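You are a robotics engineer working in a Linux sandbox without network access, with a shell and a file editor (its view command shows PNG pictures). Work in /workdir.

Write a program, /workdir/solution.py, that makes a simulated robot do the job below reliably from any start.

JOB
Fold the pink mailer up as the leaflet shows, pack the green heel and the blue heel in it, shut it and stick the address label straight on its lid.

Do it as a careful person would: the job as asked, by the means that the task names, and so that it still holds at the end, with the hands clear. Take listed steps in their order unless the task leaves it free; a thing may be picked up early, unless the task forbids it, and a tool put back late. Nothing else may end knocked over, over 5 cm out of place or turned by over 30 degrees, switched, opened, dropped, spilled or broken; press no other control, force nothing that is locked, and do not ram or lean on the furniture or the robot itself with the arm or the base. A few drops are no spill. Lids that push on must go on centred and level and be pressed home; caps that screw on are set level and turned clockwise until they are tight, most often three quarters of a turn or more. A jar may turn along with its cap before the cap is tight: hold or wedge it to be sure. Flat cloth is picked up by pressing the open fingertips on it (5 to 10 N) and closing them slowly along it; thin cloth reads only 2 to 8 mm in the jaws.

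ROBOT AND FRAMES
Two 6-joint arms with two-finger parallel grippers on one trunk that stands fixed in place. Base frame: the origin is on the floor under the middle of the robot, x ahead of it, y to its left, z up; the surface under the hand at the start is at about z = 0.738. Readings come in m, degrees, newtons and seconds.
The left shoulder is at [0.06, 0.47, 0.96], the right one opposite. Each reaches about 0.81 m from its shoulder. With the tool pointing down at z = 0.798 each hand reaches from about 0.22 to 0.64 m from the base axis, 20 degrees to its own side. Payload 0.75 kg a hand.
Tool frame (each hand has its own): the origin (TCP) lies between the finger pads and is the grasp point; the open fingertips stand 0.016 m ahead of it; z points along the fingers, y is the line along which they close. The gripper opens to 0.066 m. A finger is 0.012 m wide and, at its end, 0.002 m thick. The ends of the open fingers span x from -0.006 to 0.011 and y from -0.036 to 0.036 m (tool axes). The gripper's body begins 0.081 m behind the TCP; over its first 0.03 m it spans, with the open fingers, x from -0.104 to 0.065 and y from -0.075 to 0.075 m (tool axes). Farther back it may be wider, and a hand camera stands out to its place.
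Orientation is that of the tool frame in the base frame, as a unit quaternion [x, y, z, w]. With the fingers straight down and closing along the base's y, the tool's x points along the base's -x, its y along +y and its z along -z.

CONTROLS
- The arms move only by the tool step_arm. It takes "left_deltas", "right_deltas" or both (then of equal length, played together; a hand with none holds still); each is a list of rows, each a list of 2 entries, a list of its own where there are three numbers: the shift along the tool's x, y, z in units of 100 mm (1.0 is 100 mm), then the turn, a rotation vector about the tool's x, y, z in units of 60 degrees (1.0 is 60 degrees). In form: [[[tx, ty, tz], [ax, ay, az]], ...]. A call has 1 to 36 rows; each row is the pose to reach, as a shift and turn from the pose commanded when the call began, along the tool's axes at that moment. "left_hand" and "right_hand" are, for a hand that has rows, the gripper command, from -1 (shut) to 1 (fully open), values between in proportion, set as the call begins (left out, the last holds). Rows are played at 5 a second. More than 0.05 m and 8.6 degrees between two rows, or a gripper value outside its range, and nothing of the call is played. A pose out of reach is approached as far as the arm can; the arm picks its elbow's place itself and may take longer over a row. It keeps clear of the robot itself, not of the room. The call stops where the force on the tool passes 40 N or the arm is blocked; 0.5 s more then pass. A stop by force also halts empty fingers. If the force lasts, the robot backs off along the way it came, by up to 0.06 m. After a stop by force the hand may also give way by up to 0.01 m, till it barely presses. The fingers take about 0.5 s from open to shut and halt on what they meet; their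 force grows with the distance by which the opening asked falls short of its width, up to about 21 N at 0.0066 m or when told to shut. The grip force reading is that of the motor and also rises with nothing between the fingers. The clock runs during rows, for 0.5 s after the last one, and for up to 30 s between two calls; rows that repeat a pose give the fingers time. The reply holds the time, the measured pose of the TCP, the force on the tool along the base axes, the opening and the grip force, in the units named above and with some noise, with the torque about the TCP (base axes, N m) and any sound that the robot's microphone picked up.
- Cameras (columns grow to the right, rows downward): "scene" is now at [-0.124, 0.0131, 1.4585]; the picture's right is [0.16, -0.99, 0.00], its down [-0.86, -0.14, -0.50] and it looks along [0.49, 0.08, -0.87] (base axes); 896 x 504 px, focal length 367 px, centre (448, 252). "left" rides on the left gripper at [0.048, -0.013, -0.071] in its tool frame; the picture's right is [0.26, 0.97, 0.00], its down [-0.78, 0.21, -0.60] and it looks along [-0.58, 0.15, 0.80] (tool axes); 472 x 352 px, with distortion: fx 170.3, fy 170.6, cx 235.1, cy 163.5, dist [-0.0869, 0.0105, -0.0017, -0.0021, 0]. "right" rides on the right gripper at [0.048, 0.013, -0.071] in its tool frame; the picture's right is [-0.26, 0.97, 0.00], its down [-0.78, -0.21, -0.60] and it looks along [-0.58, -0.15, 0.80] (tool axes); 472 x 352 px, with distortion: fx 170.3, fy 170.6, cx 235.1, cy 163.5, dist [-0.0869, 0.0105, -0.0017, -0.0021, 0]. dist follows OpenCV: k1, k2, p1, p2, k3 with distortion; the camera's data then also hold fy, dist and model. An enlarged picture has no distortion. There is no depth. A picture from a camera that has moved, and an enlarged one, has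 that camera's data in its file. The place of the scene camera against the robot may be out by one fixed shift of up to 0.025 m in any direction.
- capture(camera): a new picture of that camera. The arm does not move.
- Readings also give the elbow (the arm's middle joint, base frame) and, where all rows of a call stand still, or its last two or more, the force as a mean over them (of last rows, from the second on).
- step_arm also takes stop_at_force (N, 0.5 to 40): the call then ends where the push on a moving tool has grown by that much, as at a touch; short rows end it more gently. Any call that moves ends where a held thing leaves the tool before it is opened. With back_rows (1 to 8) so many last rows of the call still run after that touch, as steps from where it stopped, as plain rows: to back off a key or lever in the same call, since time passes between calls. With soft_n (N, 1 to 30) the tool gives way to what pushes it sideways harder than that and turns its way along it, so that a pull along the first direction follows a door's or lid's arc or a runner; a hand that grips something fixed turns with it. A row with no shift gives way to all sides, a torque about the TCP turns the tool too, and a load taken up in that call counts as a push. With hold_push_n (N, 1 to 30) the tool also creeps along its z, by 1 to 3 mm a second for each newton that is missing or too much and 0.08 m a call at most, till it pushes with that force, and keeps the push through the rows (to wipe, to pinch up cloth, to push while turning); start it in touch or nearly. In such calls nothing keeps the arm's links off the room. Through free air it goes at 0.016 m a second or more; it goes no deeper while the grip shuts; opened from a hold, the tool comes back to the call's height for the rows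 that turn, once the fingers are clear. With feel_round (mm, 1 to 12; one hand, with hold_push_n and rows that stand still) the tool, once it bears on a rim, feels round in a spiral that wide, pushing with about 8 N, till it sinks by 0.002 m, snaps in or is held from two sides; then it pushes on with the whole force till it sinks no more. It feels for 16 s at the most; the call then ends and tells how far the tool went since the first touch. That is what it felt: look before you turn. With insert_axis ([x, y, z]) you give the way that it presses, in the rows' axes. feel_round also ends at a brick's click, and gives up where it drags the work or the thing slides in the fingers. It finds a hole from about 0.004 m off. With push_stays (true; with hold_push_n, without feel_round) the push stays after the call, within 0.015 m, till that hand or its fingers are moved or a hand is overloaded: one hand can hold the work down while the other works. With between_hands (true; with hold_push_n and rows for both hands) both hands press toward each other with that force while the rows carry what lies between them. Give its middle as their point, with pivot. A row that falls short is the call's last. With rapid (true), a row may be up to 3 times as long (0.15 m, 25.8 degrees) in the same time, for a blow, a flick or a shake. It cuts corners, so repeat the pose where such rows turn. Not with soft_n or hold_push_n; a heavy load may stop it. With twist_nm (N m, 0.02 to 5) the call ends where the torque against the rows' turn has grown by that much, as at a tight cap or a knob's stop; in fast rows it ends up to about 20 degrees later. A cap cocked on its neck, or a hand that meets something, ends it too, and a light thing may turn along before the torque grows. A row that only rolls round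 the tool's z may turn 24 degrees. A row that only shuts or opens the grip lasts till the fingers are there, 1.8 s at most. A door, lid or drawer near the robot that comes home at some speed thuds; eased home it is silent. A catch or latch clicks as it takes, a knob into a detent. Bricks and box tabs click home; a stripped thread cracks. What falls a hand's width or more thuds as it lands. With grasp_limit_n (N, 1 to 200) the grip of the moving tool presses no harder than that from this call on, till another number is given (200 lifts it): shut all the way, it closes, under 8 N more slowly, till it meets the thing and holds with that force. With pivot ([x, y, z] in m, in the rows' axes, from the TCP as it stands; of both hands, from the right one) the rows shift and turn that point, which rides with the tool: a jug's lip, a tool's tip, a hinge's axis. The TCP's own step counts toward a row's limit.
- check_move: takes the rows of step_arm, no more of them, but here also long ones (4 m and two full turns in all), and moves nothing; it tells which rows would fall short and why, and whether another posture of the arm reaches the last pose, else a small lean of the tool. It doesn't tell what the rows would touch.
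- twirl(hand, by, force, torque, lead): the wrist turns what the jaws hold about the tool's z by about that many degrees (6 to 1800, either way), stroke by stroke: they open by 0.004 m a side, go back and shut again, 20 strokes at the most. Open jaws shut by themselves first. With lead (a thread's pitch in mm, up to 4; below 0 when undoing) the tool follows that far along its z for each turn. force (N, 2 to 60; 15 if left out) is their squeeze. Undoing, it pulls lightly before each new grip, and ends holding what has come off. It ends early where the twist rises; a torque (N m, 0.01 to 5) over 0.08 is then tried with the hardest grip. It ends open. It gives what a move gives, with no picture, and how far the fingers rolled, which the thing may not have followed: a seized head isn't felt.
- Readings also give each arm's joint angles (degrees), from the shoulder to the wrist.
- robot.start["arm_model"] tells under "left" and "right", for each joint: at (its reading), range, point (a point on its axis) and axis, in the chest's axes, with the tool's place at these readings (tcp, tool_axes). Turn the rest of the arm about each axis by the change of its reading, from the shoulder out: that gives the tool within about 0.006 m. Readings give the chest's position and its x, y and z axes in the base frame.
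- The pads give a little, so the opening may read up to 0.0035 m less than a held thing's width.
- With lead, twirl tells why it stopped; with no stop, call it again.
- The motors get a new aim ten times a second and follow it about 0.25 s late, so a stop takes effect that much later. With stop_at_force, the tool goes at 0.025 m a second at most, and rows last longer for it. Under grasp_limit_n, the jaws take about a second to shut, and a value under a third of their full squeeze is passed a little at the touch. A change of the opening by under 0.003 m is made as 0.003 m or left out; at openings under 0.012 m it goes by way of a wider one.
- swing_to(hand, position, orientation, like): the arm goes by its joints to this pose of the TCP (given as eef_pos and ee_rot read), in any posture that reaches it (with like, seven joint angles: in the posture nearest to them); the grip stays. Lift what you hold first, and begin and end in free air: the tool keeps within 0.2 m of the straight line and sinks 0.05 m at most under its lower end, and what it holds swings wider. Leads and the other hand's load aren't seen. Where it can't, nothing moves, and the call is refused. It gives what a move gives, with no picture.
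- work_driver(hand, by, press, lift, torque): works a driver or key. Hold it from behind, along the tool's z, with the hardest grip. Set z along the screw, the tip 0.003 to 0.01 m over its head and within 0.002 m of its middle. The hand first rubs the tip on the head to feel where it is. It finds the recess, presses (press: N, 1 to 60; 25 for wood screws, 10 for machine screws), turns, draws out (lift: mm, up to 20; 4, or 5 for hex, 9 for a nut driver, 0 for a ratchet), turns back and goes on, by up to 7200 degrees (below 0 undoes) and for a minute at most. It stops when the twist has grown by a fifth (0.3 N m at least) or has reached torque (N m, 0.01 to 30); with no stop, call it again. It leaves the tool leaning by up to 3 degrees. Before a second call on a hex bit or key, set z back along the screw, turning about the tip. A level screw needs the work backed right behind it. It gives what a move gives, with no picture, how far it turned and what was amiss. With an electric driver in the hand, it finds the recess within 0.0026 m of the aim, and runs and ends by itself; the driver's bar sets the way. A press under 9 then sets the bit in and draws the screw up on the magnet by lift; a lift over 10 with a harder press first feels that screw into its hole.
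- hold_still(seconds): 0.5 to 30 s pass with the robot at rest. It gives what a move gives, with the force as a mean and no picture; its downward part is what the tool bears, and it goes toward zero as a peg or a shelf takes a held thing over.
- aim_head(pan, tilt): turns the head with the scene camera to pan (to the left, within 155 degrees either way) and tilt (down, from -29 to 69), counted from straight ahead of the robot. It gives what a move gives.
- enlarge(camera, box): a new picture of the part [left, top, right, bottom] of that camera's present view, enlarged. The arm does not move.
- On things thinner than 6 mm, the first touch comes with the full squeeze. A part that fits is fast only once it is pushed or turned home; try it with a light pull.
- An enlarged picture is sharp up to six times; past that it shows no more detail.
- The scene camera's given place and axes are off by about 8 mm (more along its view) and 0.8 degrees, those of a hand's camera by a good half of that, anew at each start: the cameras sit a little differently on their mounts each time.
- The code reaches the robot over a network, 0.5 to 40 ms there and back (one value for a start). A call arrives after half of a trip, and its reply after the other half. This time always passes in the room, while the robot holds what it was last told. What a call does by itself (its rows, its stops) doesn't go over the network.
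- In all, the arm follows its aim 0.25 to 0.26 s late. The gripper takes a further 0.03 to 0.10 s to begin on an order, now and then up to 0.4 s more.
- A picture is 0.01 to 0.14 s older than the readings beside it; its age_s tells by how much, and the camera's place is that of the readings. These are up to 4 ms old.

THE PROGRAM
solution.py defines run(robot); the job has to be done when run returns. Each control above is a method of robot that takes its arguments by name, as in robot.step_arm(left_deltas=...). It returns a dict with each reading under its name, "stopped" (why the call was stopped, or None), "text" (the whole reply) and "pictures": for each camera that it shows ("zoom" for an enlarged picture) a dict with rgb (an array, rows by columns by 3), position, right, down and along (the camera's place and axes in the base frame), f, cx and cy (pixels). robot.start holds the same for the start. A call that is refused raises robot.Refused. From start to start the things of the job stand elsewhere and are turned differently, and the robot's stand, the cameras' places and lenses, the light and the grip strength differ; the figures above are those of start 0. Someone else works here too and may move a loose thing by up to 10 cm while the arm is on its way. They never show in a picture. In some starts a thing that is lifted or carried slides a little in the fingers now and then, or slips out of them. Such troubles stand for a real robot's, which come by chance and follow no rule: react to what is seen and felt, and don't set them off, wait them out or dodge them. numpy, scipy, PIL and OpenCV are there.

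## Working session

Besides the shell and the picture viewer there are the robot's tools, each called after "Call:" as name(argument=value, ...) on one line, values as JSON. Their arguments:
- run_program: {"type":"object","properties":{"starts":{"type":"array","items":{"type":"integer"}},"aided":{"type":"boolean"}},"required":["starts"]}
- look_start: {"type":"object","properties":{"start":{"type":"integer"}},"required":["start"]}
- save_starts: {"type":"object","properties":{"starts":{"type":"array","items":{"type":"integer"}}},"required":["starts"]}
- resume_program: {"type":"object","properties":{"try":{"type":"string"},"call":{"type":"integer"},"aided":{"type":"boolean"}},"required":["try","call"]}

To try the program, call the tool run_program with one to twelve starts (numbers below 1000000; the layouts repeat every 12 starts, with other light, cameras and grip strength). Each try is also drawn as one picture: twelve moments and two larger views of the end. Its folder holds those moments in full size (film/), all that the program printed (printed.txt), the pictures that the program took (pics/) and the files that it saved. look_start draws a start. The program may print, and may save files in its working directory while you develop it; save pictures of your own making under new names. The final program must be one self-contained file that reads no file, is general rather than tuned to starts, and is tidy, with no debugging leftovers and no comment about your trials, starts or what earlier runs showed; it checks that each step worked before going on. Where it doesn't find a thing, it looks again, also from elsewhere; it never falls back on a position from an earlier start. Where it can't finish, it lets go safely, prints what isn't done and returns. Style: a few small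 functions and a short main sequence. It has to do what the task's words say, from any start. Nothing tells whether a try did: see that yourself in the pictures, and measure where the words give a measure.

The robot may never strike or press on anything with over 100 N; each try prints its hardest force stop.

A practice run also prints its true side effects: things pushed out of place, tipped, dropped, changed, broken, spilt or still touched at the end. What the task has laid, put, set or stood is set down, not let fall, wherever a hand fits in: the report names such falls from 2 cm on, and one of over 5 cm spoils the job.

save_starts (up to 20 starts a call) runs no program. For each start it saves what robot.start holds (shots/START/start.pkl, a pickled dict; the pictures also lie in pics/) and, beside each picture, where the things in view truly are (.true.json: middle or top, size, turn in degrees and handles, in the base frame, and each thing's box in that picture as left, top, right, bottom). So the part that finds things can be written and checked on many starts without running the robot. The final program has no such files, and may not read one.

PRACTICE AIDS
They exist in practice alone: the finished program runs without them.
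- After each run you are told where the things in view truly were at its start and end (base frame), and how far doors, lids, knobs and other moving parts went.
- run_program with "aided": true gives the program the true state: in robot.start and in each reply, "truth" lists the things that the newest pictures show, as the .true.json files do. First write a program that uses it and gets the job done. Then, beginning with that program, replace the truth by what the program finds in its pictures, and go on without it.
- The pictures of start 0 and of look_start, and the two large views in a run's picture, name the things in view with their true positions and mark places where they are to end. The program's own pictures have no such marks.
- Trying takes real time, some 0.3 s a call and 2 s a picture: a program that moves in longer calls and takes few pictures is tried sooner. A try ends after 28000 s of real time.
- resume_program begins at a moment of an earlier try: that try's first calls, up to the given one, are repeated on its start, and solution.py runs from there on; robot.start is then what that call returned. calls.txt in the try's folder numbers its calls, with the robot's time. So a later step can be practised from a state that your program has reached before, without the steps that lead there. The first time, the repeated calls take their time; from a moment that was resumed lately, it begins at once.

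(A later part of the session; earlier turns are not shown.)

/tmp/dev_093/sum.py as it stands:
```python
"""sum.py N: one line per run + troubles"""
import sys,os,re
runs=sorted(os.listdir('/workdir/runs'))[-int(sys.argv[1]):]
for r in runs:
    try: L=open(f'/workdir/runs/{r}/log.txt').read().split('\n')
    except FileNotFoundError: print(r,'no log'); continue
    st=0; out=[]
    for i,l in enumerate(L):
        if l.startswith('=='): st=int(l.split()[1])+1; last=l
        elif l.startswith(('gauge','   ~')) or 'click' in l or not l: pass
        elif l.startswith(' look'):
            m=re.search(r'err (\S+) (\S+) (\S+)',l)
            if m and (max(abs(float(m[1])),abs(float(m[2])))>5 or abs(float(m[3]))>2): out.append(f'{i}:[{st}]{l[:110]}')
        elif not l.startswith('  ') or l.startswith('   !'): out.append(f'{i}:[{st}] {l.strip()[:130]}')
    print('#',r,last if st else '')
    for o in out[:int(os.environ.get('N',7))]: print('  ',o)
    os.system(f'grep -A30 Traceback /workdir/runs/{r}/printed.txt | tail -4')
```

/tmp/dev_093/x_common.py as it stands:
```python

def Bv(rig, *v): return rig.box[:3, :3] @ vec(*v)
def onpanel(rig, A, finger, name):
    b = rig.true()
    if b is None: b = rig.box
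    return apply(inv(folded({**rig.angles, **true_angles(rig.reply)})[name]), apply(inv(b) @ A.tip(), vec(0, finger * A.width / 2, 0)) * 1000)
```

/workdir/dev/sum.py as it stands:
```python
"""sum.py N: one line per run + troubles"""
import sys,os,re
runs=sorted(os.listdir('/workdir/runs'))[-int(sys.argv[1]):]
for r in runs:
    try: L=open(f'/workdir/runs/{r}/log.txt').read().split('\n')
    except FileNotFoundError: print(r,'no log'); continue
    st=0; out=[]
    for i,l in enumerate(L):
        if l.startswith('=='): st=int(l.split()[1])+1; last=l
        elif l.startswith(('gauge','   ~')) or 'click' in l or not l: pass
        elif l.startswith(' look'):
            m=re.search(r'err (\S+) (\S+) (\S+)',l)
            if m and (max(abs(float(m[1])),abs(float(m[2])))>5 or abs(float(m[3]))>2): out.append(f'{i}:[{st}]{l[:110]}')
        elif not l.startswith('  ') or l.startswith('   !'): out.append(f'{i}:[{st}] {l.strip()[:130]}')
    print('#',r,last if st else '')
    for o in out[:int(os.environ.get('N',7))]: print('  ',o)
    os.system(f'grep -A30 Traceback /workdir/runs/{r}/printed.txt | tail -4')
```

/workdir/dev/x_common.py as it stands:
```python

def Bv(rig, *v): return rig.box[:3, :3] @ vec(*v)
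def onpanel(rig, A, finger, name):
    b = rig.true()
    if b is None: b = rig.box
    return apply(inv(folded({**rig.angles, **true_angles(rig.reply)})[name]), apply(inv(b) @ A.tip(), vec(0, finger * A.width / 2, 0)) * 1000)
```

```bash
cd /workdir/dev; python3 sum.py 12 | grep -v "right hand): the held"
```

```text
# 095_start36 == 12 turn the left front ear in ok, call 359, t 638
   52:[5] AGAIN x 2 crease the walls
   121:[13] ! stopped in row 5 (right hand): the force on the tool passed its limit at 40 N (the readings are from after the stop); the comman
   122:[13] Trouble: stopped in row 5 (right hand): the force on the tool passed its limit at 40 N (the readings are from after the stop); the
   135:[13] ! stopped in row 2 (right hand): the force on the tool passed its limit at 41 N (the readings are from after the stop); the comman
   136:[13] Trouble: stopped in row 2 (right hand): the force on the tool passed its limit at 41 N (the readings are from after the stop); the
   138:[13] FAILED could not lock the right side
# 095_start37 == 20 stick the label on ok, call 641, t 1150
   53:[5] AGAIN x 2 crease the walls
# 095_start38 == 20 stick the label on ok, call 635, t 1150
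   45:[5] AGAIN x 2 crease the walls
# 095_start39 == 17 tuck the lid's wings in ok, call 516, t 965
   56:[5] AGAIN x 2 crease the walls
   180:[18] ! stopped in row 11 (left hand): the force on the tool passed its limit at 40 N (the readings are from after the stop); the comman
   182:[18] Trouble: stopped in row 11 (left hand): the force on the tool passed its limit at 40 N (the readings are from after the stop); the
   189:[18] ! stopped in row 14 (left hand): the force on the tool passed its limit at 40 N (the readings are from after the stop); the comman
   190:[18] Trouble: stopped in row 14 (left hand): the force on the tool passed its limit at 40 N (the readings are from after the stop); the
   194:[18] look s50 0s cover 0.87 moved 5.0 56.5 -17.2 err -1.8 32.3 0.1 L40/22 T64 lw86/52 rw90/46
# 095_start40 == 20 stick the label on ok, call 622, t 1121
   49:[5] AGAIN x 2 crease the walls
   122:[14] ! stopped in row 4 (left hand): the held thing left the tool; the commanded pose is now the measured one
# 095_start41 == 19 place the mailer ok, call 595, t 1084
   54:[5] AGAIN x 2 crease the walls
   182:[20] Trouble: the label does not peel
   187:[20] Trouble: the label does not peel
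   192:[20] Trouble: the label does not peel
   194:[20] FAILED could not stick the label on
# 095_start42 == 20 stick the label on ok, call 701, t 1228
   64:[5] AGAIN x 2 crease the walls
   98:[11] ! stopped in row 8 (right hand): the force on the tool passed its limit at 40 N (the readings are from after the stop); the comman
   100:[11] Trouble: stopped in row 8 (right hand): the force on the tool passed its limit at 40 N (the readings are from after the stop); the
   109:[11] AGAIN x 2 turn the right front ear in
   155:[14] ! stopped in row 4 (left hand): the held thing left the tool; the commanded pose is now the measured one
# 095_start43 == 20 stick the label on ok, call 668, t 1201
   47:[5] AGAIN x 2 crease the walls
# 095_start44 == 20 stick the label on ok, call 603, t 1091
   42:[5] AGAIN x 2 crease the walls
# 095_start45 == 20 stick the label on ok, call 657, t 1170
   59:[5] AGAIN x 2 crease the walls
# 095_start46 == 17 tuck the lid's wings in ok, call 513, t 925
   47:[5] AGAIN x 2 crease the walls
   215:[18] FAILED could not shut the lid
# 095_start47 == 20 stick the label on ok, call 630, t 1134
   52:[5] AGAIN x 2 crease the walls
```

```bash
cd /workdir; ls; ls runs | tail -15; wc -l dev/p*.py dev/d_dev.py dev/x_common.py
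```

```text
dev
geo.py
pics
runs
shots
solution.py
start0
093_start7
093_start8
094_start7
095_start36
095_start37
095_start38
095_start39
095_start40
095_start41
095_start42
095_start43
095_start44
095_start45
095_start46
095_start47
  143 dev/p1_math.py
   46 dev/p25_box.py
  199 dev/p2_rig.py
  301 dev/p3_see.py
   95 dev/p55_look.py
  508 dev/p5_moves.py
  346 dev/p6_job.py
   16 dev/plate.py
  233 dev/d_dev.py
    6 dev/x_common.py
 1893 total
```

```bash
cd /workdir/dev; cat p5_moves.py
```

```text
# ---------------------------------------------------------------- moves on the mailer

OPEN = 66


def sd(a):
    return np.sin(rad(a))


def cd(a):
    return np.cos(rad(a))


def up(T, mm):
    return pose((0, 0, mm / 1000)) @ T


def hand(frame, p, lean, close, finger=0, width=OPEN):
    """A tip pose in mm of the frame. The hand leans by (x, y) degrees; finger = +-1 puts that finger's tip at p."""
    M = turn(np.cross(Z, rad(vec(*lean[:2], 0)))) @ axes(-Z, close)
    return frame @ pose((vec(*p) - finger * width / 2 * M[:, 1]) / 1000, M)


def rest_pose(arm):
    return hand(np.eye(4), (300, -400 * arm.side, 1000), (0, 0), arm.side * X)


def aside(rig, arm, T):
    """T moved up and out to where the hand can turn clear of the mailer."""
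    (x, y, z), (x0, y0, z0) = T[:3, 3], rig.box[:3, 3]
    return pose((np.clip(x, 0.27, max(x0 + 0.06, 0.3)), y0 - arm.side * max(arm.side * (y0 - y), 0.2), np.clip(z, z0 + 0.15, 1)), T[:3, :3])


def come(rig, arm, T, width=None):
    """Turns the hand, beside the mailer, the way that T has it."""
    rig.go(arm, aside(rig, arm, arm.goal), rest=0, spare=90)
    rig.travel(arm, aside(rig, arm, T), None if width is None else width / 1000)


def leave(rig, arm):
    """Lets go, draws the fingers back and takes the hand aside."""
    free = up(arm.goal, 10 * (arm.goal[2, 2] < -0.7))
    arm.push, arm.offset = np.zeros(3), np.zeros(3)
    if norm(aside(rig, arm, arm.goal) - arm.goal) > 0.02:
        if arm.squeeze > 3 and arm.width > 0.0005:
            rig.grip(arm, arm.width + 0.016)
        back = free @ pose((0, 0, -0.04))
        high = up(back, max(0, 110 - 1000 * (back - rig.box)[2, 3]))
        rig.go(arm, arm.goal, free, blend(free, back, 0.25), back, high, aside(rig, arm, high), spare=90)


def bear(rig, arm, force):
    """Adjusts the downward push of a hand that stands on the card."""
    for _ in range(4):
        if abs(arm.force[2] - force) > 3:
            arm.push[2] -= 0.7 * (force - arm.force[2])
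            rig.play({arm: [arm.goal]}, rest=2)


def land(rig, arm, T):
    """Sets a fingertip lightly on the table."""
    rig.go(arm, up(T, 6))
    rig.settle(arm)
    for force in (3, 5, 7, 9):
        arm.push = -force * Z
        rig.go(arm, T, step=0.002, rest=2)
        if rig.miss(arm)[2] < 0.0013:
            break
    rig.mark(f'landed{force}', arm)
    arm.offset[2] -= (force - 3) * GIVE @ jacobian(arm.side, arm.q)[2] ** 2
    arm.push = -3 * Z


def press(rig, arm, T, force, width=OPEN, high=100):
    come(rig, arm, T, width)
    rig.go(arm, up(T, high), up(T, 6))
    rig.settle(arm)
    arm.push = vec(0, 0, -0.6 * force)
    rig.go(arm, T, step=0.002, rest=2)
    bear(rig, arm, force)


def hold(rig, arm, x, y, lean, force=20, width=OPEN, flip=1):
    """Holds the card down with both fingertips."""
    press(rig, arm, hand(rig.box, (x, y, 3.5 + 4.8 * sd(lean)), (arm.side * lean, 0), flip * arm.side * Y), force, width)


def lift_off(rig, arm, mm=100):
    arm.push = np.zeros(3)
    rig.go(arm, arm.goal, up(arm.goal, 10), up(arm.goal, mm))


def drag(rig, target, spot):
    """Drags the mailer under the left fingertips, a short way at a time, till the spot is where the target has it."""
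    arm, T, force = rig.left, hand(rig.box, spot, (0, 0), rig.box[1, :3]), 15
    way = (target - rig.box)[:3] @ vec(*spot, 1000) / 1000
    press(rig, arm, T, force, high=70)
    arm.push[:2] = 0.45 * force * unit(way[:2])
    for leg in line(T, pose(way) @ T):
        rig.go(arm, leg, step=0.008, rest=0)
        rig.mark('leg', arm)
        bear(rig, arm, force)
    rig.box = pose(way) @ rig.box


def swivel(rig, angle):
    """Turns the flat blank by pushing on a side edge of its tuck flap."""
    arm, side, pivot = rig.left, np.sign(angle), pose((0, -0.06, 0))

    def at(share, gap=0):
        box = rig.box @ pivot @ pose(M=rz(share * angle)) @ inv(pivot)
        return hand(pose(apply(box, vec(side * (78 + gap), 238, 0) / 1000)), (0, 0, 0), (-8, 14) if side > 0 else (0, -3), -X)
    come(rig, arm, at(0, 7), 0)
    rig.go(arm, up(at(0, 7), 60), rest=0)
    land(rig, arm, at(0, 7))
    arm.push = vec(0, 3 * side, -4)
    for share in np.linspace(0, 1, int(abs(angle) / rad(10)) + 2)[1:]:
        rig.go(arm, at(share), step=0.008)
        rig.mark('swivel', arm)
    rig.box = rig.box @ pivot @ pose(M=rz(angle)) @ inv(pivot)


def place_blank(rig, target):
    angle = yaw_of(inv(rig.box) @ target)
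    roomy = pose((0, -0.1 * min(angle, 0), 0)) @ target
    if abs(angle) > rad(3) and norm((roomy - rig.box) @ vec(0, 0.07, 0, 1)) < 0.025:
        swivel(rig, angle)
    else:
        drag(rig, roomy, (0, 70, 3.5))


def prise(rig, arm, hinge, out, length, close, angle, force):
    """Lifts a flat flap by the friction of one fingertip that the gripper presses against its edge."""
    finger, holder, way = np.sign(close @ out), rig.other(arm), rig.box[:3, :3] @ out

    def at(a, gap, z=0):
        return hand(rig.box, hinge + (length * cd(a) + gap) * out + (length * sd(a) + z) * Z, 6 * out, close, finger)
    come(rig, arm, at(0, 4), OPEN)
    rig.go(arm, at(0, 10, 90), at(0, 10, 20), rest=0)
    land(rig, arm, at(0, 5))
    arm.push, holder.push[:2] = -2 * Z - 1.4 * force * way, 1.4 * force * way[:2]
    rig.play({arm: [at(0, 1.5)], holder: [holder.goal]})
    rig.grip(arm, 0, force=force)
    rig.mark('edge', *rig.arms)
    reached = 0
    for a in range(6, angle + 12, 6):
        arm.push = -1.4 * force * (way * cd(a) + Z * sd(a))
        rig.go(arm, at(a, 1.5), step=0.002, rest=0)
        rig.mark(f'arc{a}', arm)
        if arm.width < 0.003 or arm.squeeze < 0.5:
            break
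        reached = deg(np.arcsin(min(rig.fingertip(arm, finger)[2] / length, 1)))
        if reached > angle:
            break
    arm.push, holder.push[:2] = np.zeros(3), 0
    rig.play({arm: line(arm.goal, at(0, 6, length * sd(reached) + 5), 0.006), holder: [holder.goal]}, {arm: OPEN / 1000})
    return reached


def behind(hinge, out, length, a):
    """Where a fingertip stands to push a flap from behind at angle a."""
    if a < 90:
        depth = np.interp(a, (40, 90), (20, 10))
        return hinge + ((length + 1.5) * cd(a) + 1.5 * sd(a) - 0.3 * depth * cd(a)) * out + max(length * sd(a) - depth, 5) * Z
    return hinge + ((length - 10) * cd(a) + 1.5 * sd(a)) * out + ((length - 10) * sd(a) + 1.5 - 1.5 * cd(a)) * Z


def pinch(rig, arm, least=0.5):
    rig.grip(arm, 0)
    rig.mark('pinch', arm)
    if arm.width < least / 1000:
        raise Failed(f'the {arm.name} fingers came up empty')


def grip_tuck(rig):
    arm, hinge = rig.left, vec(50, 220, 0)
    path = [hinge + (0, 60, 40), hinge + (0, 60, 3.5), hinge + (0, 49, 3.5)] + [behind(hinge, Y, 54, a) for a in range(18, 80, 10)]
    path = [hand(rig.box, p, (0, 12), -Y, -1) for p in path]
    come(rig, arm, path[0], OPEN)
    rig.go(arm, up(path[0], 30))
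    rig.go(arm, *path[:2], step=0.008)
    rig.settle(arm, 0.0015)
    rig.go(arm, *path[2:], step=0.008)
    rig.go(arm, hand(rig.box, hinge + (0, 32 * cd(78), 32 * sd(78)), (0, 12), -Y), grip=0, step=0.011)
    pinch(rig, arm)


def tuck_pose(rig, floor, back, tuck):
    """The pinch on the tuck flap at these angles of the floor (about its front crease), the back wall and the flap."""
    places = folded({FRONT: floor, BACK: back, TUCK: tuck})
    p = apply(inv(places[FRONT]), apply(places[TUCK], vec(50, 252, 1.5)) + places[BACK][:3, 1])
    return hand(rig.box, p, (0, 90 - floor - back - tuck), rz(rad(-0.7 * max(back - 105, 0))) @ -Y)


def carry_tuck(rig, stages):
    rig.go(rig.left, *[tuck_pose(rig, *stage) for stage in stages], step=0.012)
    rig.mark('carry', rig.left)


def press_crease(rig, arm, T, wall, seconds):
    """Presses the front (-1) or back (1) wall down until it stands at 150 degrees."""
    for force in range(24, 70, 5):
        arm.push = rig.box[:3, :3] @ vec(0, -0.3 * wall, -0.8) * force
        rig.go(arm, T, step=0.003)
        _, y, z = rig.fingertip(arm, 1)
        if deg(np.arctan2(z - 1.5, wall * y - 54)) > 145.5 or norm(arm.force) > 32:
            break
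    rig.note(rig.robot.hold_still(seconds=seconds))
    rig.mark(f'pressed{force}', arm)
    arm.push = np.zeros(3)


def behind_lid(rig, a, length=None):
    p = behind(vec(0, 54, 0), Y, length or np.interp(a, (95, 125), (166, 100)), a) + np.interp(a, (90, 120), (6, 0)) * Y
    return hand(rig.box, p, (0, np.interp(a, (80, 110), (0, 20))), -Y)


def flatten_back(rig):
    arm, at = rig.left, partial(behind_lid, rig)
    first = int(min(rig.angles[BACK] - 9, 70))
    round_the_wing = [pose(rig.box[:3, :3] @ vec(*p) / 1000) @ at(first) for p in ((-180, 30, 70), (-30, 30, 25))]
    come(rig, arm, round_the_wing[0], 0)
    rig.go(arm, *round_the_wing)
    rig.go(arm, *map(at, (*range(first, 111, 10), 125)), at(130, 60), step=0.015)
    press_crease(rig, arm, at(148, 60), 1, 2)
    rig.go(arm, at(130, 60), *map(at, range(125, 69, -10)), pose(-0.19 * rig.box[:3, 0]) @ up(at(66), 20))


def right_back(rig, arm):
    """Stands the back wall upright by a push on the lid's wing."""
    def at(a, x=100):
        return hand(rig.box, (arm.side * x, 64 + 135 * cd(a), 135 * sd(a)), (arm.side * 32, 0), X)
    come(rig, arm, at(52, 165), 0)
    rig.go(arm, at(52, 165))
    rig.go(arm, *map(at, (52, 70, 94, 70)), at(70, 165), step=0.015)


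def flatten_front(rig):
    arm, hinge = rig.left, vec(45, -54, 0)

    def at(a, y=0, z=0):
        return hand(rig.box, behind(hinge, -Y, 60, a) + (0, y, z), (-12, np.interp(a + y, (0, 30), (0, -11))), -Y, 1)
    come(rig, arm, at(10, -11, 90), OPEN)
    rig.go(arm, at(10, -11, 90), at(10, -11, 30))
    rig.settle(arm, 0.0015)
    rig.go(arm, at(10, -11, 2), *map(at, range(15, 131, 10)), step=0.008)
    rig.mark('front up', arm)
    press_crease(rig, arm, at(148), -1, 2)
    rig.go(arm, *map(at, range(130, 69, -20)), at(70, 0, 40))


# Along a back ear's swing: its angle, the hand's lean outward and backward, its twist, the fingertip's height and gap.
BACK_EAR_WAY = np.transpose([(-30, 38, 2, 21, 23, 3), (-10, 38, 5, 18, 19, 3), (10, 38, 5, 14, 17, 4), (30, 38, 3, 8, 16, 5), (60, 38, -8, -6, 19, 7),
                             (90, 38, -16, -10, 23, 7), (120, 36, -24, -12, 28, 7), (150, 33, -28, -12, 32, 6), (175, 33, -29, -12, 33, 4)])


def back_ear_pose(frame, side, e):
    out, back, twist, z, gap = (np.interp(e, BACK_EAR_WAY[0], row) for row in BACK_EAR_WAY[1:])
    p = (side * (85 + 38 * cd(max(e, -10)) + gap * sd(e)), 54 - 38 * sd(e) + gap * cd(e), z)
    return hand(frame, p, (side * out, back), rz(rad(side * twist)) @ -Y, -1, 56)


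def fold_back_ear(rig, arm):
    """Swings an ear right round, so that it springs back to square."""
    def at(e):
        return back_ear_pose(rig.box, arm.side, e)
    outside = pose(rig.box[:3, 0] * arm.side * 0.025) @ up(at(-30), 45)
    come(rig, arm, outside, 56)
    rig.go(arm, outside, at(-30))
    for angles in ((-10, 5, 20, 35), (50, 65, 80, 95), (110, 125, 140), (155, 175)):
        rig.go(arm, *map(at, angles), step=0.006)
        rig.mark(f'ear{angles[-1]}', arm)
    rig.go(arm, *map(at, range(160, 69, -15)), pose(rig.box[:3, 0] * arm.side * 0.06) @ up(at(70), 90))


def fold_front_ear(rig, arm):
    """Pushes an ear round with the front finger, then squeezes it against the front wall with the rear one."""
    def at(x, y, z, finger=0, width=0, lean=28, twist=-10):
        return hand(rig.box, (arm.side * x, y, z), (arm.side * lean, -3), rz(rad(arm.side * twist)) @ -Y, finger, width)
    come(rig, arm, at(118, -84, 85, 1, 44), 44)
    rig.go(arm, at(118, -84, 85, 1, 44), at(118, -84, 16, 1, 44))
    rig.go(arm, *[at(x, y, 17, 1, 44) for x, y in ((124, -54), (117, -32), (104, -22), (91, -32))], step=0.006)
    rig.mark('ear a', arm)
    rig.grip(arm, 0, 2)
    rig.go(arm, at(93, -32, 24, twist=12), step=0.008)
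    rig.grip(arm, 0.046, 2)
    rig.mark('opened', arm)
    rig.go(arm, at(91, -22, 28, -1, 46, 22, 10), at(55, -22, 33, -1, 46, 16, 0), step=0.008)
    rig.mark('ear b', arm)
    rig.go(arm, at(52, -52, 33, lean=16, twist=0), grip=0, step=0.004, rest=3)
    rig.mark('ear c', arm)


def let_go(rig, arm):
    rig.go(arm, pose(rig.box[:3, 1] * 0.01) @ arm.goal, grip=0.06)
    rig.go(arm, up(arm.goal, 60), step=0.015)


def carry_tray(rig, arm, *places):
    """Moves the pinched tray through places."""
    arm.push = np.zeros(3)
    rig.go(arm, *[B @ inv(rig.box) @ arm.goal for B in places], step=0.012)
    rig.box = places[-1]


def set_down(rig, arm, place):
    carry_tray(rig, arm, up(place, 8))
    arm.push = -14 * Z
    rig.go(arm, up(arm.goal, -8), step=0.003, rest=2)
    rig.box = place


def start_side(rig, arm, place):
    """Lifts the tray, slips a finger under its side flap and bends that up."""
    out, hinge, holder = arm.side * X, vec(arm.side * 88.3, -15, 0), rig.other(arm)

    def at(p):
        return hand(place, p, 20 * out, rz(rad(-15 * arm.side)) @ X, arm.side)
    carry_tray(rig, holder, up(rig.box, 15), up(place, 35) @ pose(M=ry(rad(-6 * arm.side))))
    rig.mark('lifted', holder)
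    rig.travel(arm, at(hinge + 140 * out + 130 * Z), grip=OPEN / 1000)
    rig.go(arm, at(hinge + 140 * out + 25 * Z), at(hinge + 118 * out + 25 * Z), step=0.015)
    rig.mark('under', arm)
    set_down(rig, holder, place)
    rig.mark('down', *rig.arms)
    rig.go(arm, *[at(behind(hinge, out, 126, a)) for a in range(20, 101, 10)], step=0.012)
    rig.mark('side up', *rig.arms)
    rig.go(arm, *[at(behind(hinge, out, 126, a) + z * Z) for a, z in ((70, 0), (50, 0), (50, 50))])


def fold_side(rig, arm):
    out, hinge = arm.side * X, vec(arm.side * 88.3, -15, 0)

    def raising(a, z=0):
        return hand(rig.box, behind(hinge, out, 126, a) + z * Z, 26 * out, rz(rad(-25 * arm.side * cd(a))) @ X)

    def rolling(x, z, lean, width=48):
        return hand(rig.box, (arm.side * x, -15, z), lean * out, X, -arm.side, width)
    come(rig, arm, raising(22, 90), 0)
    rig.go(arm, raising(22, 90), raising(22, 28), *[raising(a, -5) for a in range(50, 91, 10)], step=0.012)
    rig.mark('side up', arm)
    rig.go(arm, rolling(94, 104, 24), rolling(91, 87, 24), grip=0.048, step=0.012)
    arm.push = -4 * Z
    for way in ([(77, 85, 26), (67, 77, 26)], [(62, 65, 24), (62, 53, 20)], [(59, 41, 16), (56, 28, 12)], [(60, 13, -5)]):
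        rig.go(arm, *[rolling(*p) for p in way], step=0.006)
        rig.mark('roll', arm)
    arm.push = np.zeros(3)
    rig.go(arm, rolling(80, 15, -5, 10), grip=0, rest=4)
    rig.mark('squeezed', arm)
    x = arm.side * rig.fingertip(arm)[0] - 5
    clicks = rig.clicks
    for _ in range(4):
        arm.push = -8 * Z
        rig.go(arm, rolling(x, 14, -11, 10), grip=0, rest=3)
        rig.mark('rocked', arm)
        if rig.clicks > clicks:
            break
        rig.grip(arm, 0, force=5)
        rig.go(arm, rolling(x, 14, 5, 10))
        rig.grip(arm, 0)
    arm.push = np.zeros(3)
    rig.go(arm, rolling(x, 14, 0, 10))


def seat_side(rig, arm):
    x = rig.fingertip(arm)[0]

    def at(inward, y, z, twist):
        return hand(rig.box, (x - arm.side * inward, y, z), (0, 0), rz(rad(-arm.side * twist)) @ X)
    rig.go(arm, at(0, -15, 74, 0), grip=0.03, step=0.015)
    for inward in (3, 5, 7):
        rig.go(arm, at(inward, -30, 71, 40), grip=0, rest=2)
        rig.settle(arm)
        arm.push = -24 * Z
        rig.go(arm, at(inward, -30, 64, 40), step=0.003, rest=3)
        rig.mark('seat', arm)
        on_inner_edge = arm.side * (x - rig.fingertip(arm)[0]) > 1.5
        lift_off(rig, arm, 14)
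        if on_inner_edge:
            break


def on_panel(rig, name, angles):
    """The frame in which a panel keeps the coordinates it has in the flat blank."""
    T = folded(angles)[name]
    return rig.box @ pose(T[:3, 3] / 1000, T[:3, :3])


def wing_pose(rig, side, lid, wing, back=0, lean=15):
    frame = on_panel(rig, ('wing', side), {('back', 0): 88, ('lid', 0): lid, ('wing', side): wing})
    ahead = np.interp(lid, (10, 54), (20, 13))
    M = ry(rad(0.02 * side * wing)) @ axes(vec(-side * sd(ahead), -cd(ahead), sd(lean) * sd(wing)), side * Z)
    return frame @ pose((vec(side * 109, 183, 1.5) - back * M[:, 2] * (1, 1, 0)) / 1000, M)


def tuck_wings(rig):
    def at(arm, lid, wing, back=0):
        leaning, bent = rig.angles.get(LID, 0), rig.angles.get(('wing', arm.side), 0)
        return wing_pose(rig, arm.side, max(lid, leaning), max(wing, min(bent, 52)), back)

    def both(*stages, grip=None, rest=1):
        rig.play({arm: [at(arm, *stage) for stage in stages] for arm in rig.arms}, grip and dict.fromkeys(rig.arms, grip), rest)
    for arm in rig.arms:
        come(rig, arm, at(arm, 0, 0, 50), 40)
        rig.go(arm, at(arm, 0, 0, 50))
    both(*[(0, 0, back) for back in (35, 20, 10, 0)])
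    both((0, 0), grip=1e-9, rest=3)
    rig.mark('wings', *rig.arms)
    both(*[(0, wing) for wing in range(5, 51, 5)], rest=0)
    for arm in rig.arms:
        arm.push = -4 * arm.side * rig.box[:3, 0]
    both(*[(0, wing) for wing in range(53, 99, 5)])
    rig.mark('bent', *rig.arms)
    for arm in rig.arms:
        arm.push[2] = -5
    both(*[(lid, 98) for lid in (*range(3, 19, 3), *range(22, 55, 4))])
    rig.mark('lid', *rig.arms)
    left, right = rig.arms

    def leave(arm, lean):
        arm.push = np.zeros(3)
        rig.play({arm: [wing_pose(rig, arm.side, 50, 88, back, lean) for back in (0, 0, 0, 10, 25, 40, 55)]}, {arm: 0.022})
        rig.mark('out', *rig.arms)
        rig.go(arm, pose(arm.side * 0.03 * rig.box[:3, 0]) @ up(arm.goal, 30), step=0.015)
        rig.mark('left', *rig.arms)

    def on_lid(z):
        return hand(rig.box, (10, -20, z), (25, 0), Y)
    left.push = -4 * Z
    right.push = np.zeros(3)
    rig.play({left: [wing_pose(rig, -1, 50, 88, 0, lean) for lean in (10, 5, 0)], right: [wing_pose(rig, 1, 50, 88)]})
    rig.mark('straight', *rig.arms)
    leave(right, 15)
    come(rig, right, on_lid(190), 0)
    rig.go(right, on_lid(190), on_lid(155))
    rig.go(right, on_lid(121), step=0.008)
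    rig.shot('on lid', *rig.arms)
    leave(left, 0)
    right.push = -6 * Z
    rig.go(right, on_lid(86), step=0.006)
    rig.mark('pressed', right)
    right.push = np.zeros(3)
    rig.go(right, on_lid(150), step=0.012)
    rig.go(right, on_lid(200))
    rig.go(right, aside(rig, right, right.goal))


def bend_tuck(rig, lid, tuck):
    """Pushes the tuck flap's edge toward the lid's hinge with the side of the shut fingers."""
    arm = rig.right

    def at(lid, tuck, gap=0):
        p = apply(folded({('back', 0): 90, ('lid', 0): lid, ('tuck', 0): tuck})['tuck', 0], vec(6, 274, 0))
        return hand(rig.box, p, (25, np.interp(tuck, (30, 110), (12, -10))), Y) @ pose(vec(0, -8.5 - 0.9 * gap, 15 - 0.4 * gap) / 1000)
    come(rig, arm, at(lid, tuck, 35), 0)
    rig.go(arm, at(lid, tuck, 35), at(lid, tuck, 10))
    arm.push = rig.box[:3, :3] @ vec(0, 4, -2)
    rig.go(arm, at(lid, tuck), at(lid, tuck + 20), at(48, 60), at(48, 80), at(47, 100), at(45, 124), step=0.007)
    rig.mark('tuck', *rig.arms)
    arm.push = np.zeros(3)
    rig.go(arm, at(47, 100), at(47, 70), at(47, 60, 25), step=0.01)
    rig.go(arm, up(arm.goal, 50))


def tuck_in(rig):
    """Rolls the tuck flap under with the front finger while the rear one brings the lid down."""
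    arm = rig.right

    def at(y, z, lean):
        return hand(rig.box, (6, y + rig.fingertip(rig.left)[1] - 58.3, z), (25, lean), Y, -1, 50)
    rig.go(arm, at(-62, 165, 0), grip=0.05)
    arm.push = rig.box[:3, :3] @ vec(0, 3, -2)
    rig.go(arm, at(-63, 126, -4), at(-54, 106, -8), at(-35, 99, -12), step=0.008)
    rig.mark('rolled', *rig.arms)
    rig.go(arm, at(-35, 99, -12))
    rig.settle(arm, 0.003)
    rig.mark('settled', *rig.arms)
    arm.push[2] = -5
    rig.go(arm, at(-37, 82, -12), at(-46, 70, -12), step=0.005)
    rig.mark('close', *rig.arms)
    arm.push[:2] = 0
    rig.go(arm, at(-58, 67, -5), step=0.004)
    rig.mark('deep', *rig.arms)
    arm.push, arm.offset = np.zeros(3), np.zeros(3)
    rig.go(arm, at(-62, 80, -5), at(-62, 100, -5), at(-58, 135, 0), step=0.012)


def shut_lid(rig):
    left, right = rig.arms
    if rig.angles[LID] < 33:
        tuck_wings(rig)
        hands_off(rig)
        look(rig, {LID: 48})
    stop = [hand(rig.box, (0, y, z), (-35, 24), -Y) for y, z in ((79, 125), (79, 45), (59, 45))]
    come(rig, left, stop[0], 0)
    rig.go(left, *stop)
    bend_tuck(rig, rig.angles[LID], rig.angles[TUCK])
    tuck_in(rig)
    rig.mark('free', right)
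    rig.go(right, hand(rig.box, (6, -30, 125), (25, 0), Y), grip=0)
    rig.go(right, up(right.goal, -45), step=0.008)
    right.push = -16 * Z
    rig.go(right, up(right.goal, -15), step=0.004, rest=3)
    rig.mark('shut', right)
    lift_off(rig, right)
    rig.go(left, *stop[::-1], aside(rig, left, stop[0]))
```

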